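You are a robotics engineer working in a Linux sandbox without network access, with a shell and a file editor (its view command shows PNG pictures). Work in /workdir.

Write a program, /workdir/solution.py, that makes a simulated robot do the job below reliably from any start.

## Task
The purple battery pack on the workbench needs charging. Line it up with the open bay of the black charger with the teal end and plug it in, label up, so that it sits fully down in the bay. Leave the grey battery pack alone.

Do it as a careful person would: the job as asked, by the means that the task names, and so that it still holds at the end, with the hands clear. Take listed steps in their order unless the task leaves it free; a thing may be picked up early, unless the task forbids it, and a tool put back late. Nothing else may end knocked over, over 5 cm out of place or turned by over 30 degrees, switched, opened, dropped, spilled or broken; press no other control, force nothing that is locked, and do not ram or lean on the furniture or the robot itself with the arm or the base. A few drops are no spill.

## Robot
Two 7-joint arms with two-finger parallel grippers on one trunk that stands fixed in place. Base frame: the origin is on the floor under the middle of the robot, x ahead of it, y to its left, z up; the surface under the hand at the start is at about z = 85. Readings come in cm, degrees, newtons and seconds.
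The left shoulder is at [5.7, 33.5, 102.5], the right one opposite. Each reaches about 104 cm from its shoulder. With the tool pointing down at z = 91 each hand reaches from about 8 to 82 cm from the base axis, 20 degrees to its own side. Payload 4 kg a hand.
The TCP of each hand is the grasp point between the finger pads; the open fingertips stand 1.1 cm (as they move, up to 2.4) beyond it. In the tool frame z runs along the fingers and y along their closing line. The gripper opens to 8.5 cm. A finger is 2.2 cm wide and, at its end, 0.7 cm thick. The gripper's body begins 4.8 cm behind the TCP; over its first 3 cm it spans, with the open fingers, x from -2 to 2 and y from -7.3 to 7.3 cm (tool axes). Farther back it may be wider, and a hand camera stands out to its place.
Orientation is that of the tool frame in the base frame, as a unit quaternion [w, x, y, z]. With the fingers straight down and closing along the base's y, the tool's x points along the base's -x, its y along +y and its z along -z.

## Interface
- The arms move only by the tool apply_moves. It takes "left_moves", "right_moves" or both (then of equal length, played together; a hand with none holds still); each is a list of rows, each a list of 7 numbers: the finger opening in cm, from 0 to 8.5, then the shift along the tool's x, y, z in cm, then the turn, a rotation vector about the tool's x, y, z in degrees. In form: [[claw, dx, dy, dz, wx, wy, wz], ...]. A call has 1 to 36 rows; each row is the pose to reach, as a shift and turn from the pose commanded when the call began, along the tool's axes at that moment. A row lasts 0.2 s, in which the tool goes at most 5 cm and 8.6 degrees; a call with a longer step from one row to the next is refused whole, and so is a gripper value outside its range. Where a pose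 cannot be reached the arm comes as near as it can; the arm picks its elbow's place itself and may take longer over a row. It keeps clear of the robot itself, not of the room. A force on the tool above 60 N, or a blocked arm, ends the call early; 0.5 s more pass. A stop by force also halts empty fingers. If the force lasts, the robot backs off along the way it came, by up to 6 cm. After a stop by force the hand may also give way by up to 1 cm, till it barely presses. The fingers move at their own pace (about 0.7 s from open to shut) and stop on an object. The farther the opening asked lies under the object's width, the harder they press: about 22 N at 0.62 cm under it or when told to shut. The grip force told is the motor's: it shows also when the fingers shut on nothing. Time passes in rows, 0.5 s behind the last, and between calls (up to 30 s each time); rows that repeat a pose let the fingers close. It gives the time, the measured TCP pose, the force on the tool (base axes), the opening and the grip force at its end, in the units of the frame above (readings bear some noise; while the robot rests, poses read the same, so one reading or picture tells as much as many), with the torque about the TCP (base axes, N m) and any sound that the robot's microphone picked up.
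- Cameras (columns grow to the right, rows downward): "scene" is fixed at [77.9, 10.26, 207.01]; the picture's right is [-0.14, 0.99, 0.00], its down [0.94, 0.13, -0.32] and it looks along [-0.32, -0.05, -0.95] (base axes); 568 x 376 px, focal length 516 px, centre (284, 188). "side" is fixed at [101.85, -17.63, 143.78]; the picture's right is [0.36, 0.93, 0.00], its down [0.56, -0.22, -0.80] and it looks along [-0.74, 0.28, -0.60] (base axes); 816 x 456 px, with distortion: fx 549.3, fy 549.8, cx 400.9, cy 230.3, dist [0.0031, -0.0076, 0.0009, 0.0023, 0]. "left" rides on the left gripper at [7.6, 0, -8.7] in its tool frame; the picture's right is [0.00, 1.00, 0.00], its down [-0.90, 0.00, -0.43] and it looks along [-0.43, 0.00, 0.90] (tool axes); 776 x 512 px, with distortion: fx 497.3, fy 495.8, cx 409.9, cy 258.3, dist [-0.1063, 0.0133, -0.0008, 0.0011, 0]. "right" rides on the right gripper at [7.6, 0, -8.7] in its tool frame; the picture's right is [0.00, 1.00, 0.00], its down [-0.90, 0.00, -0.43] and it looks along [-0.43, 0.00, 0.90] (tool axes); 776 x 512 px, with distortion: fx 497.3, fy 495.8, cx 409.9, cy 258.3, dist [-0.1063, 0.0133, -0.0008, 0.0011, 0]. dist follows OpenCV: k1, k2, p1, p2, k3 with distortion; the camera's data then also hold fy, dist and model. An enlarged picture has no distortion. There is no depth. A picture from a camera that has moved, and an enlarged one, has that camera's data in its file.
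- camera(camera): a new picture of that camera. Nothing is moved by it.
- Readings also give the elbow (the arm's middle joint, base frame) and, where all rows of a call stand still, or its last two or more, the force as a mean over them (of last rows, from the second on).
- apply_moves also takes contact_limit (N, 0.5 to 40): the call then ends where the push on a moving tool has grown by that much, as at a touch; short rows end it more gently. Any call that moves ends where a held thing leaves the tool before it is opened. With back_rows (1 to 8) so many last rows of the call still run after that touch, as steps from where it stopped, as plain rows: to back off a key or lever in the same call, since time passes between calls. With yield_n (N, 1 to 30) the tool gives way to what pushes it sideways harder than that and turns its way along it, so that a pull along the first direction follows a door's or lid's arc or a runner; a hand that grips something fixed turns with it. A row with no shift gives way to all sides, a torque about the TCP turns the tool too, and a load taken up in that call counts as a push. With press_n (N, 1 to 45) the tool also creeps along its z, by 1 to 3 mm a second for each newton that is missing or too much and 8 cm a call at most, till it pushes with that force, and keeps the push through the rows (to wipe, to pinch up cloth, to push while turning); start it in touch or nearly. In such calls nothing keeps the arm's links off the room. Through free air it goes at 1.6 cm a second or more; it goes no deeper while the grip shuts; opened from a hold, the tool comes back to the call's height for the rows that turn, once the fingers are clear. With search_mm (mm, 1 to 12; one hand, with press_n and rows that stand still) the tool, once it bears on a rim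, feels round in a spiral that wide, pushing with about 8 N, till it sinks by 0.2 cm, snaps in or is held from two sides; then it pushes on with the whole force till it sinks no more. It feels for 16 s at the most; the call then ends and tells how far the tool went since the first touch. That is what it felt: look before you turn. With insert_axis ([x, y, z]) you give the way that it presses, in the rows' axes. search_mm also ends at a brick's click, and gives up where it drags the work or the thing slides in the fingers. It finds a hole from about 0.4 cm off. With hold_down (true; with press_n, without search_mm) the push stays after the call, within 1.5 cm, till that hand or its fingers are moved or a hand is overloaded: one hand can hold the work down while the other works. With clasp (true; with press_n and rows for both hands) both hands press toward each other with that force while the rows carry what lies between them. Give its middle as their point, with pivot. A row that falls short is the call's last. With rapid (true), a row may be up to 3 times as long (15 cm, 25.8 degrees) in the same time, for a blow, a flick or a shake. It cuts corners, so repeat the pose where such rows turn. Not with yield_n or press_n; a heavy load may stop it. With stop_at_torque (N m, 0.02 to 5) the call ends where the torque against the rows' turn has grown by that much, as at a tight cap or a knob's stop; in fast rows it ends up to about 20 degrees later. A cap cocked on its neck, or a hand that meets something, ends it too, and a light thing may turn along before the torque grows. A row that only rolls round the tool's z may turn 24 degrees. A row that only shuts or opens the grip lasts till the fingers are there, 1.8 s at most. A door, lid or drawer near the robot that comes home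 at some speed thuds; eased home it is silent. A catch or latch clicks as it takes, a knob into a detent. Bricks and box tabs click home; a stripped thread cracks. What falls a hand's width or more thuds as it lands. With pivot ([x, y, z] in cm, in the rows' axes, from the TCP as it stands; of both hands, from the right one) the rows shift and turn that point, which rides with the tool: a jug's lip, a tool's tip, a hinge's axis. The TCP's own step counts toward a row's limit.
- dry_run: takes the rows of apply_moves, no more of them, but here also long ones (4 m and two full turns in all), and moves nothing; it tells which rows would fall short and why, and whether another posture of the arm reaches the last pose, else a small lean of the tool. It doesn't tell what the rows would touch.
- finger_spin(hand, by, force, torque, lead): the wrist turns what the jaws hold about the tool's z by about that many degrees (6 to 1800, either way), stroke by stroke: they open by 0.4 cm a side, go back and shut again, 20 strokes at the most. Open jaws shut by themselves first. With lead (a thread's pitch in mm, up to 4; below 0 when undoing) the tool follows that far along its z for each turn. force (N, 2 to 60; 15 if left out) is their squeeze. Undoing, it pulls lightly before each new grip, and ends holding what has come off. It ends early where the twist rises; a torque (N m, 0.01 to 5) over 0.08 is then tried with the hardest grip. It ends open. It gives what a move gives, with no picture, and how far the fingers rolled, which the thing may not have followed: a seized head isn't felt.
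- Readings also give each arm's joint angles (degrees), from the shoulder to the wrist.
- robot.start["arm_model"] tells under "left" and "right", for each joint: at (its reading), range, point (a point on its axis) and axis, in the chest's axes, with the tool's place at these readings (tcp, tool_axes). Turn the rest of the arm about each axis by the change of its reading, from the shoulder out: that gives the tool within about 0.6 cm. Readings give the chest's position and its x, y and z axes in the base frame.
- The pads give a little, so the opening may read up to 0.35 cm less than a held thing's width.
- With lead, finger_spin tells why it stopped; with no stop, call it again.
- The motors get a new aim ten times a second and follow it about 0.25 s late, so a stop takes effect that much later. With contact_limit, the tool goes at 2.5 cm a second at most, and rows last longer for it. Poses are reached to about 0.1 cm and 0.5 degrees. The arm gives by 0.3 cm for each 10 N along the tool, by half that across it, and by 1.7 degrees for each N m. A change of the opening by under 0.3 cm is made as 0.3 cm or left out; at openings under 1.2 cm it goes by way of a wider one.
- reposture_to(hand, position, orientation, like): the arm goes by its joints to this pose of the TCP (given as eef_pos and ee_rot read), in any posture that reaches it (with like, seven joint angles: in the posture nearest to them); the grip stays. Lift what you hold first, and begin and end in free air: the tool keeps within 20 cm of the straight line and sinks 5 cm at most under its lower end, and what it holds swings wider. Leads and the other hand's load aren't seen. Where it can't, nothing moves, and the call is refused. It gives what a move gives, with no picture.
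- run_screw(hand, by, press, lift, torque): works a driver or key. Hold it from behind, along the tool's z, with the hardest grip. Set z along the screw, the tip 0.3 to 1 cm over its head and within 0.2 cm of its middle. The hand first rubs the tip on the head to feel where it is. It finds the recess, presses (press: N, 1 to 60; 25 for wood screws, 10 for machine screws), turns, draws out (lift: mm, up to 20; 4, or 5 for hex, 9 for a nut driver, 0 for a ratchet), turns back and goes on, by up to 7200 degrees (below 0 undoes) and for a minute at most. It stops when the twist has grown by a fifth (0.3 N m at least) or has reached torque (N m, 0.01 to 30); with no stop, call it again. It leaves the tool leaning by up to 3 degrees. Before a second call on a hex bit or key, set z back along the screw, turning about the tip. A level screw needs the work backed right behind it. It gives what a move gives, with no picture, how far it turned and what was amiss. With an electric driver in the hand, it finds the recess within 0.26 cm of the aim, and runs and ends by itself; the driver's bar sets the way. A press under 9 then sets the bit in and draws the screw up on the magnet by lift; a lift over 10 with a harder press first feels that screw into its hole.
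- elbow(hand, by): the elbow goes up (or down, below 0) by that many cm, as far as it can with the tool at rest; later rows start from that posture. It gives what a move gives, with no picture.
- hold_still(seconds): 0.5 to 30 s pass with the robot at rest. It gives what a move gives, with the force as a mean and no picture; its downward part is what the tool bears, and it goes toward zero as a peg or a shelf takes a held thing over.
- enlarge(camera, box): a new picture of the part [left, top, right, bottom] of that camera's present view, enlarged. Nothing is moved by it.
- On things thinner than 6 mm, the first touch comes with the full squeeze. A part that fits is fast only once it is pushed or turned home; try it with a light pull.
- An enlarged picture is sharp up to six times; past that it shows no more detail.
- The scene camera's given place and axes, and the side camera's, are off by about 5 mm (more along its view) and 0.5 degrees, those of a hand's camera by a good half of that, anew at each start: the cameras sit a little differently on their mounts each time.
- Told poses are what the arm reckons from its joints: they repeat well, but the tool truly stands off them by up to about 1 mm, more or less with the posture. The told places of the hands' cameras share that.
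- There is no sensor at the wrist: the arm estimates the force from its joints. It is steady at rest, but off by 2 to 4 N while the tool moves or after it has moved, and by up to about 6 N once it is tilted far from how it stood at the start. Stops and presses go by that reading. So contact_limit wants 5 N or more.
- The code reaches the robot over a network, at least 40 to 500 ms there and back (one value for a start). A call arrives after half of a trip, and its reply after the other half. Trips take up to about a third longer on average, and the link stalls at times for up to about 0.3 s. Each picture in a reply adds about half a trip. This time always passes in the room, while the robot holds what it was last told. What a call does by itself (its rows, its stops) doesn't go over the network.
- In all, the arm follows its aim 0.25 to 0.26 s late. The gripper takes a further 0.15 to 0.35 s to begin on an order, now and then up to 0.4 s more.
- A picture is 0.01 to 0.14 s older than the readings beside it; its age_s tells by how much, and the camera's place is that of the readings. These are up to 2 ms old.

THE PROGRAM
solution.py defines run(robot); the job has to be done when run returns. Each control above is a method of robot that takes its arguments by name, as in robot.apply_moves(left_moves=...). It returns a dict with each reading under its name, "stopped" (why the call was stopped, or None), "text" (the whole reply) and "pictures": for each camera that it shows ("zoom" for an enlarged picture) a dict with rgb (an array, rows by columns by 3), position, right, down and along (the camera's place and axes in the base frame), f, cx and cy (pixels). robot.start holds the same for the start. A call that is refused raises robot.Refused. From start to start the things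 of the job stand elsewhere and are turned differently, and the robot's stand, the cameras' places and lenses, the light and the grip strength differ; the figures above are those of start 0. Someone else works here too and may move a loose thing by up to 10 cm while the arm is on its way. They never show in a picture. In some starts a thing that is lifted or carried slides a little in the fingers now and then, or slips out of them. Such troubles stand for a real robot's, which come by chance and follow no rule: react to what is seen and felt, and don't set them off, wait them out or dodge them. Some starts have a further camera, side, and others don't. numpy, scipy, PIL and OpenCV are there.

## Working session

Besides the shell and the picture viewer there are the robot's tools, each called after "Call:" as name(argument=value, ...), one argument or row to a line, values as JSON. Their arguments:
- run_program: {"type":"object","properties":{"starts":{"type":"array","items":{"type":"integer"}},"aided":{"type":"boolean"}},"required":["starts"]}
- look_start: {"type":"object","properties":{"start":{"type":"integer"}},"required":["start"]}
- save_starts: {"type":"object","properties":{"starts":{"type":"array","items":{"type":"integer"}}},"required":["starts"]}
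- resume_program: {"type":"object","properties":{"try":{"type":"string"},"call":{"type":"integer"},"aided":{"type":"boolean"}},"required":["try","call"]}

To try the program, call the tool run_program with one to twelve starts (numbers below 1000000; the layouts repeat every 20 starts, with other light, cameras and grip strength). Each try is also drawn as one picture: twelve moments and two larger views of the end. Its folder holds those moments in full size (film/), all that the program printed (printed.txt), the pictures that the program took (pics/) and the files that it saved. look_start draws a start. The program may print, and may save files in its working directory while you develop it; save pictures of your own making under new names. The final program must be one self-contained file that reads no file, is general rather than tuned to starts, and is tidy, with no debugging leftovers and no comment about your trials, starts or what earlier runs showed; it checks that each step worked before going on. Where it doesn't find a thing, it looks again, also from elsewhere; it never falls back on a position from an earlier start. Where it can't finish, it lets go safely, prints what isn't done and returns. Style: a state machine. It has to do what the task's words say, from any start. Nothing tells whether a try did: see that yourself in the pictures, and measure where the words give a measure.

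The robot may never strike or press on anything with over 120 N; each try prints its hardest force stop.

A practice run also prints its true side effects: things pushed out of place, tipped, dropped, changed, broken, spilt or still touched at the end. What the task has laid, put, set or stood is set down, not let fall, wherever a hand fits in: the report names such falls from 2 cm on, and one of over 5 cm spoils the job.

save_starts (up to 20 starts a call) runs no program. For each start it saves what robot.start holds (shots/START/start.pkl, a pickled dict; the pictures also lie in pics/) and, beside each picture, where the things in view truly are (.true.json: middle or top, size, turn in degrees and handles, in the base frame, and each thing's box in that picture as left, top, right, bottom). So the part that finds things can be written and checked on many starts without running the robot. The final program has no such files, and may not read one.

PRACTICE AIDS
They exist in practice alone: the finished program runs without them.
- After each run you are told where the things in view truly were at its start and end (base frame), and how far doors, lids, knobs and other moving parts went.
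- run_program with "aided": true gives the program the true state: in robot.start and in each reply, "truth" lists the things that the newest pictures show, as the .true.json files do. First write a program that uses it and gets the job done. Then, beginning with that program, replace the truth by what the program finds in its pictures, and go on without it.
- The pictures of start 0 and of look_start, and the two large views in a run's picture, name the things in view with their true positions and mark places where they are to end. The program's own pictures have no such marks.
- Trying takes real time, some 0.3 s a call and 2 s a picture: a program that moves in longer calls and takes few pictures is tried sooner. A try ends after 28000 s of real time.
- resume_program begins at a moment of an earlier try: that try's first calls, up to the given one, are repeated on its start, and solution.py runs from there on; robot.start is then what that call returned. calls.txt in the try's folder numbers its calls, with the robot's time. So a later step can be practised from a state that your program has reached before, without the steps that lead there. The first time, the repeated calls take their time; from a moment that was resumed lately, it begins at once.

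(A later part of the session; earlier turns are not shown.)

View /workdir/dev/m.png

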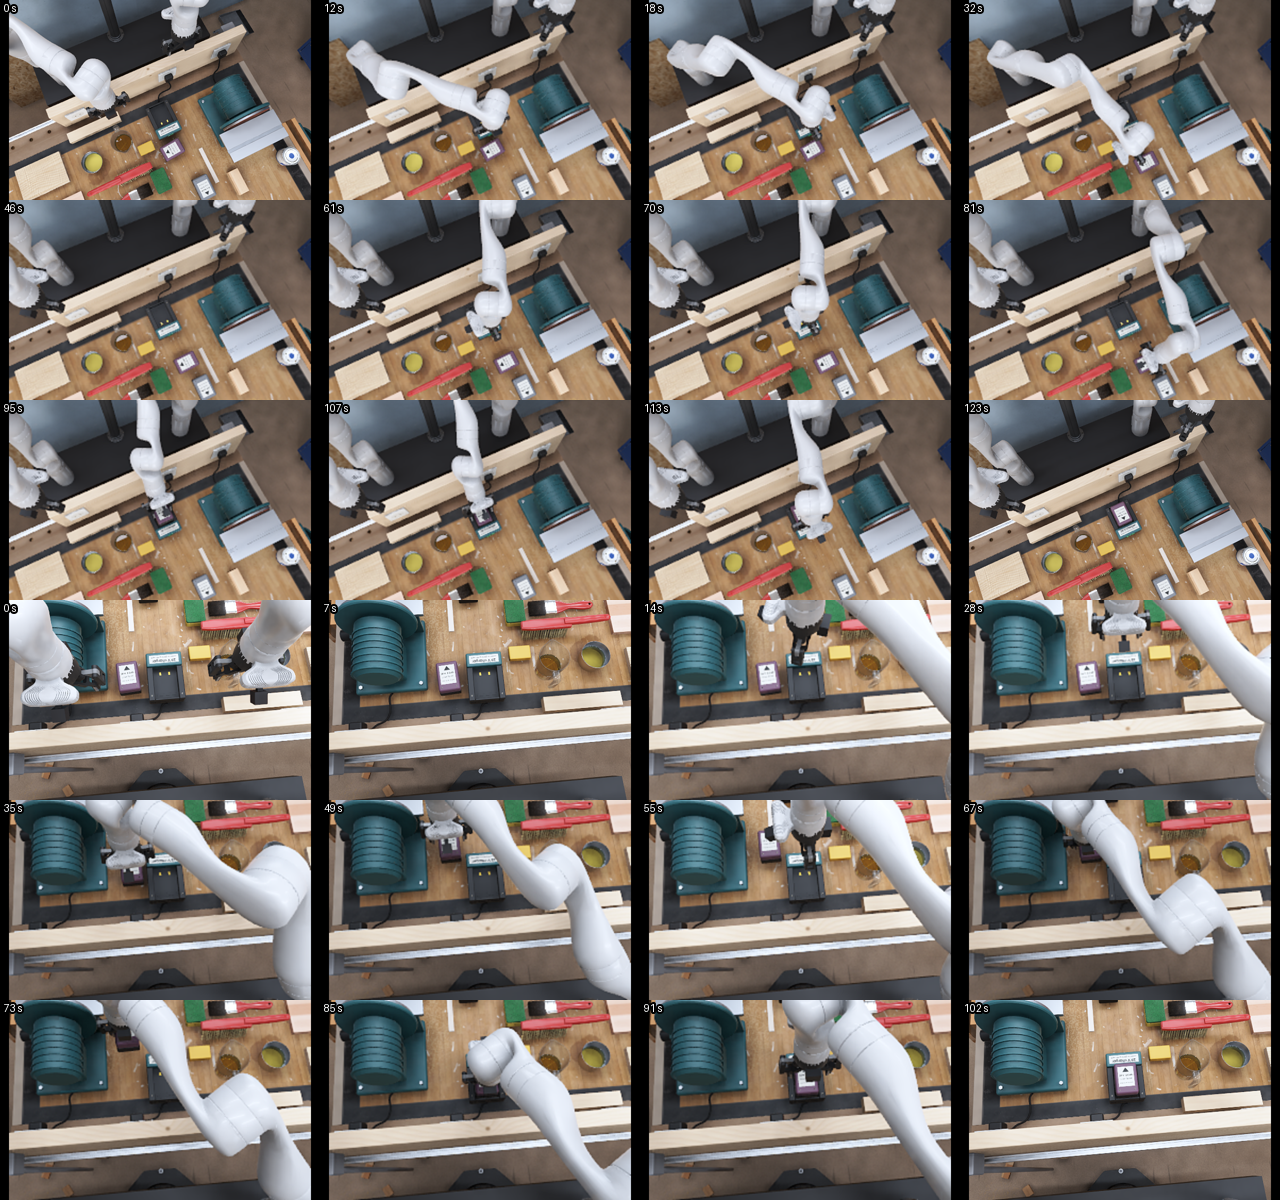

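Call:
run_program(
  starts=[52002,52003,52004,52005,52006,52007,52008,52009,52010,52011],
)

```text
start 52002: the program ran to its end; ended at 86 s after 49 calls; force stops 0; side effects: none; picture: runs/032_start52002/film.png
truly, at the start (base frame, cm): purple battery pack middle [65.5, -0.5, 87.7], turned 98.0 degrees; charger bay top [48.0, -3.0, 88.0], turned 90.0 degrees; battery charger plug middle [35.2, 6.0, 97.0], turned 90.0 degrees; disc sander plug middle [35.2, 32.0, 97.0], turned 90.0 degrees; disc sander middle [63.5, 26.6, 97.6], turned 90.0 degrees; disc sander cord middle [40.1, 29.8, 87.2]; sanding disc middle [66.0, 26.0, 99.5], turned to -0.0 degrees (shut 0.0, open 360.0); battery charger cord middle [38.2, 3.2, 87.4]; battery charger middle [50.0, -3.0, 87.7], turned 90.0 degrees; oil jug middle [51.0, -23.0, 90.5], turned -180.0 degrees; new deal batten middle [40.0, -32.0, 86.7], turned 90.0 degrees; beeswax block middle [58.0, -15.0, 86.1], turned 90.0 degrees; hand brush middle [65.5, -30.0, 88.9], turned 90.0 degrees; oil pot middle [54.0, -38.0, 87.5], turned 90.0 degrees; stirring stick middle [76.0, 6.5, 85.2], turned 90.0 degrees
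truly, at the end (base frame, cm): purple battery pack middle [48.2, -3.0, 90.8], turned 90.0 degrees; charger bay top [48.1, -3.0, 88.0], turned 90.0 degrees; disc sander plug middle [35.2, 32.0, 97.0], turned 90.0 degrees; disc sander cord middle [40.1, 29.8, 87.2]; new deal batten middle [40.0, -32.0, 86.7], turned 90.0 degrees; oil jug middle [51.0, -23.0, 90.5], turned -180.0 degrees; disc sander middle [63.5, 26.6, 97.6], turned 90.0 degrees; battery charger plug middle [35.2, 6.0, 97.0], turned 90.0 degrees; sanding disc middle [66.0, 26.0, 99.5], turned to -0.0 degrees (shut 0.0, open 360.0); oil pot middle [54.0, -38.0, 87.5], turned 90.0 degrees; hand brush middle [65.5, -30.0, 88.9], turned 90.0 degrees; beeswax block middle [58.0, -15.0, 86.1], turned 90.0 degrees
truly, parts that move: sanding disc turns from 0 (shut) to 360 (open) degrees: -0 at the start, -0 to -0 on the way, -0 at the end; moisture meter key slides from 0 (shut) to 2 (open) mm: -0 at the start, -0 to -0 on the way, -0 at the end
The purple pack sits fully down in the charger, label up, its arrow to the teal end.

start 52003: the program ran to its end; ended at 67 s after 42 calls; force stops 0; side effects: none; picture: runs/032_start52003/film.png
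truly, at the start (base frame, cm): purple battery pack middle [63.0, 1.4, 87.7], turned 37.0 degrees; charger bay top [43.0, 2.0, 88.0], turned 90.0 degrees; battery charger plug middle [30.2, 11.0, 97.0], turned 90.0 degrees; disc sander plug middle [30.2, 37.0, 97.0], turned 90.0 degrees; disc sander middle [58.5, 31.7, 97.6], turned 90.0 degrees; sanding disc middle [60.9, 31.0, 99.5], turned to -0.0 degrees (shut 0.0, open 360.0); disc sander cord middle [35.0, 34.8, 87.2]; battery charger cord middle [33.2, 8.3, 87.4]; oil jug middle [46.0, -18.0, 90.5], turned -180.0 degrees; battery charger middle [45.0, 2.0, 87.7], turned 90.0 degrees; new deal batten middle [35.0, -27.0, 86.7], turned 90.0 degrees; beeswax block middle [53.0, -10.0, 86.1], turned 90.0 degrees; hand brush middle [60.5, -24.9, 88.9], turned 90.0 degrees; oil pot middle [49.0, -33.0, 87.5], turned 90.0 degrees; stirring stick middle [71.0, 11.5, 85.2], turned 90.0 degrees
truly, at the end (base frame, cm): purple battery pack middle [43.2, 2.0, 90.8], turned 90.0 degrees; charger bay top [43.1, 2.0, 88.0], turned 90.0 degrees; disc sander plug middle [30.2, 37.0, 97.0], turned 90.0 degrees; disc sander middle [58.5, 31.7, 97.6], turned 90.0 degrees; sanding disc middle [60.9, 31.0, 99.5], turned to -0.0 degrees (shut 0.0, open 360.0); battery charger plug middle [30.2, 11.0, 97.0], turned 90.0 degrees; disc sander cord middle [35.0, 34.8, 87.2]; new deal batten middle [35.0, -27.0, 86.7], turned 90.0 degrees; oil jug middle [46.0, -18.0, 90.5], turned -180.0 degrees; oil pot middle [49.0, -33.0, 87.5], turned 90.0 degrees; hand brush middle [60.5, -24.9, 88.9], turned 90.0 degrees; rough pine board middle [45.0, -55.0, 85.9], turned 90.0 degrees; battery charger cord middle [33.2, 8.3, 87.4]
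truly, parts that move: sanding disc turns from 0 (shut) to 360 (open) degrees: -0 at the start, -0 to -0 on the way, -0 at the end; moisture meter key slides from 0 (shut) to 2 (open) mm: -0 at the start, -0 to -0 on the way, -0 at the end
The purple pack sits fully down in the charger, label up, its arrow to the teal end.

start 52004: the program ran to its end; ended at 77 s after 40 calls; force stops 0; side effects: none; picture: runs/032_start52004/film.png
truly, at the start (base frame, cm): purple battery pack middle [67.9, -6.3, 87.7], turned 34.0 degrees; charger bay top [48.0, -8.0, 88.0], turned 90.0 degrees; battery charger plug middle [35.2, 1.0, 97.0], turned 90.0 degrees; disc sander plug middle [35.2, 27.0, 97.0], turned 90.0 degrees; oil jug middle [51.0, -28.0, 90.5], turned -180.0 degrees; disc sander cord middle [40.1, 24.8, 87.2]; battery charger cord middle [38.2, -1.8, 87.4]; new deal batten middle [40.0, -37.0, 86.7], turned 90.0 degrees; disc sander middle [63.5, 21.6, 97.6], turned 90.0 degrees; sanding disc middle [66.0, 21.0, 99.5], turned to -0.0 degrees (shut 0.0, open 360.0); battery charger middle [50.0, -8.0, 87.7], turned 90.0 degrees; beeswax block middle [58.0, -20.0, 86.1], turned 90.0 degrees; hand brush middle [65.5, -35.0, 88.9], turned 90.0 degrees; oil pot middle [54.0, -43.0, 87.5], turned 90.0 degrees
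truly, at the end (base frame, cm): purple battery pack middle [48.1, -8.0, 90.8], turned 90.0 degrees; charger bay top [48.1, -8.0, 88.0], turned 90.0 degrees; disc sander plug middle [35.2, 27.0, 97.0], turned 90.0 degrees; new deal batten middle [40.0, -37.0, 86.7], turned 90.0 degrees; oil jug middle [51.0, -28.0, 90.5], turned -180.0 degrees; disc sander cord middle [40.1, 24.8, 87.2]; disc sander middle [63.5, 21.6, 97.6], turned 90.0 degrees; sanding disc middle [66.0, 21.0, 99.5], turned to -0.0 degrees (shut 0.0, open 360.0); oil pot middle [54.0, -43.0, 87.5], turned 90.0 degrees; battery charger plug middle [35.2, 1.0, 97.0], turned 90.0 degrees; hand brush middle [65.5, -35.0, 88.9], turned 90.0 degrees; beeswax block middle [58.0, -20.0, 86.1], turned 90.0 degrees; battery charger middle [50.0, -8.0, 87.7], turned 90.0 degrees
truly, parts that move: sanding disc turns from 0 (shut) to 360 (open) degrees: -0 at the start, -0 to -0 on the way, -0 at the end; moisture meter key slides from 0 (shut) to 2 (open) mm: -0 at the start, -0 to -0 on the way, -0 at the end
The purple pack sits fully down in the charger, label up, its arrow to the teal end.

start 52005: the program ran to its end; ended at 92 s after 45 calls; force stops 0; side effects: none; picture: runs/032_start52005/film.png
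truly, at the start (base frame, cm): purple battery pack middle [66.5, -0.5, 87.7], turned -30.0 degrees; charger bay top [48.1, -3.0, 88.0], turned 90.0 degrees; battery charger plug middle [35.2, 6.0, 97.0], turned 90.0 degrees; oil jug middle [51.0, -23.0, 90.5], turned -180.0 degrees; disc sander plug middle [35.2, 32.0, 97.0], turned 90.0 degrees; battery charger middle [50.0, -3.0, 87.7], turned 90.0 degrees; disc sander middle [63.5, 26.7, 97.6], turned 90.0 degrees; new deal batten middle [40.0, -32.0, 86.7], turned 90.0 degrees; beeswax block middle [58.0, -15.0, 86.1], turned 90.0 degrees; sanding disc middle [65.9, 26.0, 99.5], turned to -0.0 degrees (shut 0.0, open 360.0); battery charger cord middle [38.2, 3.3, 87.4]; disc sander cord middle [40.0, 29.8, 87.2]; hand brush middle [65.5, -29.9, 88.9], turned 90.0 degrees; oil pot middle [54.0, -38.0, 87.5], turned 90.0 degrees; scouring sponge middle [73.0, -15.0, 86.6]; paint brush middle [74.0, -31.0, 85.8], turned 90.0 degrees
truly, at the end (base frame, cm): purple battery pack middle [48.1, -3.0, 90.8], turned 90.0 degrees; charger bay top [48.1, -3.0, 88.0], turned 90.0 degrees; disc sander plug middle [35.2, 32.0, 97.0], turned 90.0 degrees; disc sander cord middle [40.0, 29.8, 87.2]; new deal batten middle [40.0, -32.0, 86.7], turned 90.0 degrees; oil jug middle [51.0, -23.0, 90.5], turned -180.0 degrees; disc sander middle [63.5, 26.7, 97.6], turned 90.0 degrees; battery charger plug middle [35.2, 6.0, 97.0], turned 90.0 degrees; sanding disc middle [65.9, 26.0, 99.5], turned to -0.0 degrees (shut 0.0, open 360.0); oil pot middle [54.0, -38.0, 87.5], turned 90.0 degrees; hand brush middle [65.5, -29.9, 88.9], turned 90.0 degrees; beeswax block middle [58.0, -15.0, 86.1], turned 90.0 degrees
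truly, parts that move: sanding disc turns from 0 (shut) to 360 (open) degrees: -0 at the start, -0 to -0 on the way, -0 at the end
The purple pack sits fully down in the charger, label up, its arrow to the teal end.

start 52006: the program ran to its end; ended at 103 s after 53 calls; force stops 0; side effects: none; picture: runs/032_start52006/film.png
truly, at the start (base frame, cm): purple battery pack middle [61.5, 8.0, 87.7], turned -89.0 degrees; charger bay top [48.1, -3.0, 88.0], turned 90.0 degrees; battery charger plug middle [35.2, 6.0, 97.0], turned 90.0 degrees; disc sander plug middle [35.2, 32.0, 97.0], turned 90.0 degrees; oil jug middle [51.0, -23.0, 90.5], turned -180.0 degrees; disc sander middle [63.5, 26.7, 97.6], turned 90.0 degrees; sanding disc middle [65.9, 26.0, 99.5], turned to -0.0 degrees (shut 0.0, open 360.0); disc sander cord middle [40.0, 29.8, 87.2]; new deal batten middle [40.0, -32.0, 86.7], turned 90.0 degrees; battery charger cord middle [38.2, 3.3, 87.4]; battery charger middle [50.0, -3.0, 87.7], turned 90.0 degrees; beeswax block middle [58.0, -15.0, 86.1], turned 90.0 degrees; hand brush middle [65.5, -29.9, 88.9], turned 90.0 degrees; oil pot middle [54.0, -38.0, 87.5], turned 90.0 degrees; scouring sponge middle [73.0, -15.0, 86.6]; paint brush middle [74.0, -31.0, 85.8], turned 90.0 degrees
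truly, at the end (base frame, cm): purple battery pack middle [48.1, -3.0, 90.8], turned 90.0 degrees; charger bay top [48.1, -3.0, 88.0], turned 90.0 degrees; disc sander plug middle [35.2, 32.0, 97.0], turned 90.0 degrees; disc sander cord middle [40.0, 29.8, 87.2]; new deal batten middle [40.0, -32.0, 86.7], turned 90.0 degrees; oil jug middle [51.0, -23.0, 90.5], turned -180.0 degrees; battery charger plug middle [35.2, 6.0, 97.0], turned 90.0 degrees; disc sander middle [63.5, 26.7, 97.6], turned 90.0 degrees; sanding disc middle [65.9, 26.0, 99.5], turned to -0.0 degrees (shut 0.0, open 360.0); oil pot middle [54.0, -38.0, 87.5], turned 90.0 degrees; hand brush middle [65.5, -29.9, 88.9], turned 90.0 degrees
truly, parts that move: sanding disc turns from 0 (shut) to 360 (open) degrees: -0 at the start, -0 to -0 on the way, -0 at the end
The purple pack sits fully down in the charger, label up, its arrow to the teal end.

start 52007: the program ran to its end; ended at 79 s after 42 calls; force stops 0; side effects: none; picture: runs/032_start52007/film.png
truly, at the start (base frame, cm): purple battery pack middle [62.7, -0.4, 87.7], turned -63.0 degrees; charger bay top [43.0, 2.0, 88.0], turned 90.0 degrees; battery charger plug middle [30.2, 11.0, 97.0], turned 90.0 degrees; disc sander middle [58.5, 31.7, 97.6], turned 90.0 degrees; sanding disc middle [60.9, 31.0, 99.5], turned to -0.0 degrees (shut 0.0, open 360.0); battery charger cord middle [33.2, 8.3, 87.4]; disc sander plug middle [30.2, 37.0, 97.0], turned 90.0 degrees; battery charger middle [45.0, 2.0, 87.7], turned 90.0 degrees; disc sander cord middle [35.0, 34.8, 87.2]; oil jug middle [46.0, -18.0, 90.5], turned -180.0 degrees; new deal batten middle [35.0, -27.0, 86.7], turned 90.0 degrees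; beeswax block middle [53.0, -10.0, 86.1], turned 90.0 degrees; stirring stick middle [71.0, 11.5, 85.2], turned 90.0 degrees; oil pot middle [49.0, -33.0, 87.5], turned 90.0 degrees; hand brush middle [60.5, -24.9, 88.9], turned 90.0 degrees; grey battery pack middle [78.0, 5.0, 87.7], turned 90.0 degrees
truly, at the end (base frame, cm): purple battery pack middle [43.0, 2.1, 90.8], turned 90.0 degrees; charger bay top [43.1, 2.0, 88.0], turned 90.0 degrees; disc sander plug middle [30.2, 37.0, 97.0], turned 90.0 degrees; disc sander middle [58.5, 31.7, 97.6], turned 90.0 degrees; sanding disc middle [60.9, 31.0, 99.5], turned to -0.0 degrees (shut 0.0, open 360.0); battery charger plug middle [30.2, 11.0, 97.0], turned 90.0 degrees; disc sander cord middle [35.0, 34.8, 87.2]; new deal batten middle [35.0, -27.0, 86.7], turned 90.0 degrees; oil jug middle [46.0, -18.0, 90.5], turned -180.0 degrees; oil pot middle [49.0, -33.0, 87.5], turned 90.0 degrees; hand brush middle [60.5, -24.9, 88.9], turned 90.0 degrees; rough pine board middle [45.0, -55.0, 85.9], turned 90.0 degrees; battery charger cord middle [33.2, 8.3, 87.4]
truly, parts that move: sanding disc turns from 0 (shut) to 360 (open) degrees: -0 at the start, -0 to -0 on the way, -0 at the end; moisture meter key slides from 0 (shut) to 2 (open) mm: -0 at the start, -0 to -0 on the way, -0 at the end
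The purple pack sits fully down in the charger, label up, its arrow to the teal end.

start 52008: the program ran to its end; ended at 60 s after 40 calls; force stops 0; side effects: none; picture: runs/032_start52008/film.png
truly, at the start (base frame, cm): purple battery pack middle [62.6, -2.9, 87.7], turned 94.0 degrees; charger bay top [43.1, -3.0, 88.0], turned 90.0 degrees; battery charger plug middle [30.2, 6.0, 97.0], turned 90.0 degrees; disc sander middle [58.5, 26.7, 97.6], turned 90.0 degrees; sanding disc middle [60.9, 26.0, 99.5], turned to -0.0 degrees (shut 0.0, open 360.0); oil jug middle [46.0, -23.0, 90.5], turned -180.0 degrees; disc sander plug middle [30.2, 32.0, 97.0], turned 90.0 degrees; battery charger cord middle [33.2, 3.3, 87.4]; battery charger middle [45.0, -3.0, 87.7], turned 90.0 degrees; disc sander cord middle [35.0, 29.8, 87.2]; new deal batten middle [35.0, -32.0, 86.7], turned 90.0 degrees; hand brush middle [60.5, -29.9, 88.9], turned 90.0 degrees; oil pot middle [49.0, -38.0, 87.5], turned 90.0 degrees; beeswax block middle [53.0, -15.0, 86.1], turned 90.0 degrees; stirring stick middle [71.0, 6.5, 85.2], turned 90.0 degrees; scouring sponge middle [68.0, -15.0, 86.6]
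truly, at the end (base frame, cm): purple battery pack middle [43.2, -2.9, 90.8], turned 90.0 degrees; charger bay top [43.1, -3.0, 88.0], turned 90.0 degrees; disc sander plug middle [30.2, 32.0, 97.0], turned 90.0 degrees; disc sander middle [58.5, 26.7, 97.6], turned 90.0 degrees; sanding disc middle [60.9, 26.0, 99.5], turned to -0.0 degrees (shut 0.0, open 360.0); disc sander cord middle [35.0, 29.8, 87.2]; oil jug middle [46.0, -23.0, 90.5], turned -180.0 degrees; new deal batten middle [35.0, -32.0, 86.7], turned 90.0 degrees; oil pot middle [49.0, -38.0, 87.5], turned 90.0 degrees; battery charger plug middle [30.2, 6.0, 97.0], turned 90.0 degrees; hand brush middle [60.5, -29.9, 88.9], turned 90.0 degrees; beeswax block middle [53.0, -15.0, 86.1], turned 90.0 degrees; rough pine board middle [45.0, -60.0, 85.9], turned 90.0 degrees
truly, parts that move: sanding disc turns from 0 (shut) to 360 (open) degrees: -0 at the start, -0 to -0 on the way, -0 at the end
The purple pack sits fully down in the charger, label up, its arrow to the teal end.

start 52009: the program ran to its end; ended at 150 s after 77 calls; force stops 0; side effects: none; picture: runs/032_start52009/film.png
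truly, at the start (base frame, cm): purple battery pack middle [65.0, -2.9, 87.7], turned -92.0 degrees; charger bay top [48.0, -3.0, 88.0], turned 90.0 degrees; battery charger plug middle [35.2, 6.0, 97.0], turned 90.0 degrees; oil jug middle [51.0, -23.0, 90.5], turned -180.0 degrees; disc sander plug middle [35.2, 32.0, 97.0], turned 90.0 degrees; new deal batten middle [40.0, -32.0, 86.7], turned 90.0 degrees; beeswax block middle [58.0, -15.0, 86.1], turned 90.0 degrees; battery charger middle [50.0, -3.0, 87.7], turned 90.0 degrees; battery charger cord middle [38.2, 3.2, 87.4]; hand brush middle [65.5, -30.0, 88.9], turned 90.0 degrees; oil pot middle [54.0, -38.0, 87.5], turned 90.0 degrees; disc sander cord middle [40.1, 29.8, 87.2]; disc sander middle [63.5, 26.6, 97.6], turned 90.0 degrees; sanding disc middle [66.0, 26.0, 99.5], turned to -0.0 degrees (shut 0.0, open 360.0); scouring sponge middle [73.0, -15.0, 86.6]
truly, at the end (base frame, cm): purple battery pack middle [48.2, -3.0, 90.8], turned 90.0 degrees; charger bay top [48.1, -3.0, 88.0], turned 90.0 degrees; disc sander plug middle [35.2, 32.0, 97.0], turned 90.0 degrees; disc sander cord middle [40.1, 29.8, 87.2]; new deal batten middle [40.0, -32.0, 86.7], turned 90.0 degrees; oil jug middle [51.0, -23.0, 90.5], turned -180.0 degrees; disc sander middle [63.5, 26.6, 97.6], turned 90.0 degrees; battery charger plug middle [35.2, 6.0, 97.0], turned 90.0 degrees; sanding disc middle [66.0, 26.0, 99.5], turned to -0.0 degrees (shut 0.0, open 360.0); oil pot middle [54.0, -38.0, 87.5], turned 90.0 degrees; hand brush middle [65.5, -30.0, 88.9], turned 90.0 degrees; beeswax block middle [58.0, -15.0, 86.1], turned 90.0 degrees
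truly, parts that move: sanding disc turns from 0 (shut) to 360 (open) degrees: -0 at the start, -0 to -0 on the way, -0 at the end; moisture meter key slides from 0 (shut) to 2 (open) mm: -0 at the start, -0 to -0 on the way, -0 at the end
The pack slipped out of the fingers.
The purple pack sits fully down in the charger, label up, its arrow to the teal end.

start 52010: the program ran to its end; ended at 62 s after 41 calls; force stops 0; side effects: none; picture: runs/032_start52010/film.png
truly, at the start (base frame, cm): purple battery pack middle [60.9, -3.9, 87.7], turned 37.0 degrees; charger bay top [43.0, -3.0, 88.0], turned 90.0 degrees; battery charger plug middle [30.2, 6.0, 97.0], turned 90.0 degrees; oil jug middle [46.0, -23.0, 90.5], turned -180.0 degrees; battery charger cord middle [33.2, 3.2, 87.4]; disc sander plug middle [30.2, 32.0, 97.0], turned 90.0 degrees; battery charger middle [45.0, -3.0, 87.7], turned 90.0 degrees; new deal batten middle [35.0, -32.0, 86.7], turned 90.0 degrees; hand brush middle [60.5, -30.0, 88.9], turned 90.0 degrees; disc sander middle [58.5, 26.6, 97.6], turned 90.0 degrees; beeswax block middle [53.0, -15.0, 86.1], turned 90.0 degrees; sanding disc middle [61.0, 26.0, 99.5], turned to -0.0 degrees (shut 0.0, open 360.0); disc sander cord middle [35.1, 29.8, 87.2]; oil pot middle [49.0, -38.0, 87.5], turned 90.0 degrees; scouring sponge middle [68.0, -15.0, 86.6]; paint brush middle [69.0, -31.0, 85.8], turned 90.0 degrees
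truly, at the end (base frame, cm): purple battery pack middle [43.1, -3.0, 90.8], turned 90.0 degrees; charger bay top [43.1, -3.0, 88.0], turned 90.0 degrees; disc sander plug middle [30.2, 32.0, 97.0], turned 90.0 degrees; disc sander middle [58.5, 26.6, 97.6], turned 90.0 degrees; sanding disc middle [61.0, 26.0, 99.5], turned to -0.0 degrees (shut 0.0, open 360.0); disc sander cord middle [35.1, 29.8, 87.2]; oil jug middle [46.0, -23.0, 90.5], turned -180.0 degrees; new deal batten middle [35.0, -32.0, 86.7], turned 90.0 degrees; oil pot middle [49.0, -38.0, 87.5], turned 90.0 degrees; battery charger plug middle [30.2, 6.0, 97.0], turned 90.0 degrees; hand brush middle [60.5, -30.0, 88.9], turned 90.0 degrees; beeswax block middle [53.0, -15.0, 86.1], turned 90.0 degrees; rough pine board middle [45.0, -60.0, 85.9], turned 90.0 degrees
truly, parts that move: sanding disc turns from 0 (shut) to 360 (open) degrees: -0 at the start, -0 to -0 on the way, -0 at the end; moisture meter key slides from 0 (shut) to 2 (open) mm: -0 at the start, -0 to -0 on the way, -0 at the end
The purple pack sits fully down in the charger, label up, its arrow to the teal end.

start 52011: the program ran to its end; ended at 78 s after 44 calls; force stops 0; side effects: none; picture: runs/032_start52011/film.png
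truly, at the start (base frame, cm): purple battery pack middle [66.3, -1.5, 87.7], turned -166.0 degrees; charger bay top [48.1, -3.0, 88.0], turned 90.0 degrees; battery charger plug middle [35.2, 6.0, 97.0], turned 90.0 degrees; oil jug middle [51.0, -23.0, 90.5], turned -180.0 degrees; disc sander plug middle [35.2, 32.0, 97.0], turned 90.0 degrees; new deal batten middle [40.0, -32.0, 86.7], turned 90.0 degrees; battery charger cord middle [38.2, 3.3, 87.4]; battery charger middle [50.0, -3.0, 87.7], turned 90.0 degrees; beeswax block middle [58.0, -15.0, 86.1], turned 90.0 degrees; hand brush middle [65.5, -29.9, 88.9], turned 90.0 degrees; oil pot middle [54.0, -38.0, 87.5], turned 90.0 degrees; disc sander cord middle [40.0, 29.8, 87.2]; disc sander middle [63.5, 26.7, 97.6], turned 90.0 degrees; sanding disc middle [65.9, 26.0, 99.5], turned to -0.0 degrees (shut 0.0, open 360.0); scouring sponge middle [73.0, -15.0, 86.6]; paint brush middle [74.0, -31.0, 85.8], turned 90.0 degrees
truly, at the end (base frame, cm): purple battery pack middle [48.1, -3.0, 90.8], turned 90.0 degrees; charger bay top [48.1, -3.0, 88.0], turned 90.0 degrees; disc sander plug middle [35.2, 32.0, 97.0], turned 90.0 degrees; disc sander cord middle [40.0, 29.8, 87.2]; new deal batten middle [40.0, -32.0, 86.7], turned 90.0 degrees; oil jug middle [51.0, -23.0, 90.5], turned -180.0 degrees; disc sander middle [63.5, 26.7, 97.6], turned 90.0 degrees; battery charger plug middle [35.2, 6.0, 97.0], turned 90.0 degrees; sanding disc middle [65.9, 26.0, 99.5], turned to -0.0 degrees (shut 0.0, open 360.0); oil pot middle [54.0, -38.0, 87.5], turned 90.0 degrees; hand brush middle [65.5, -29.9, 88.9], turned 90.0 degrees
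truly, parts that move: sanding disc turns from 0 (shut) to 360 (open) degrees: -0 at the start, -0 to -0 on the way, -0 at the end; moisture meter key slides from 0 (shut) to 2 (open) mm: -0 at the start, -0 to -0 on the way, -0 at the end
The purple pack sits fully down in the charger, label up, its arrow to the teal end.
```

```bash
cd /workdir && md5sum solution.py dev/final_b.py && wc -l solution.py && grep -n -i -E "debug|open\(|pickle|truth|imwrite|savez" solution.py; ls runs | tail -5; ls runs/032_start52009; cat runs/032_start52009/printed.txt
```

```text
d9e5116656a328ec5f3de07e0c2a7b34  solution.py
d9e5116656a328ec5f3de07e0c2a7b34  dev/final_b.py
1083 solution.py
032_start52007
032_start52008
032_start52009
032_start52010
032_start52011
calls.txt
film
film.png
pics
printed.txt
solution.py
The pack slipped out of the fingers.
The purple pack sits fully down in the charger, label up, its arrow to the teal end.
```

View /workdir/runs/032_start52009/film.png

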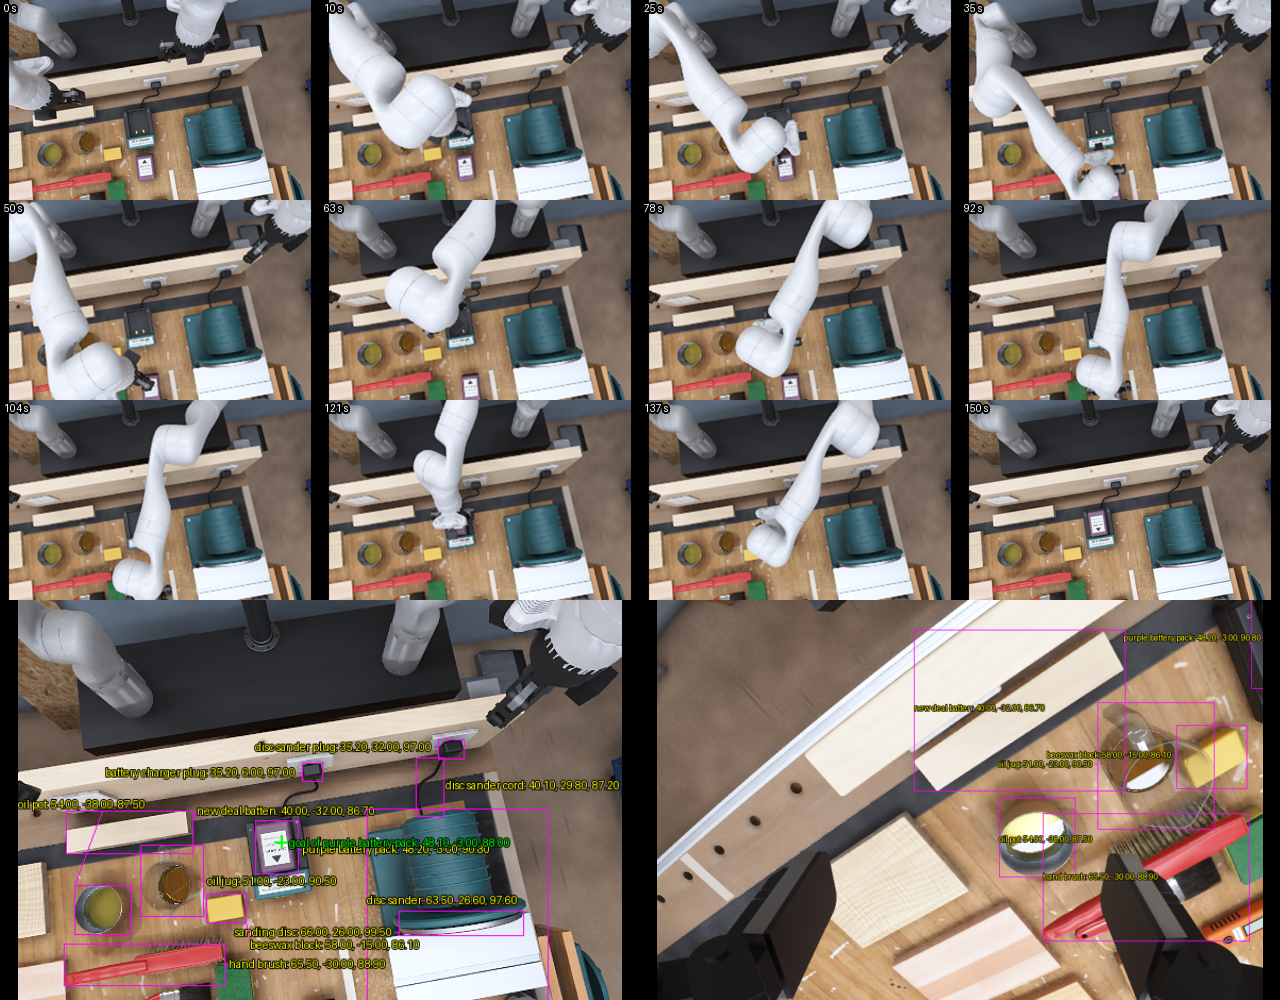

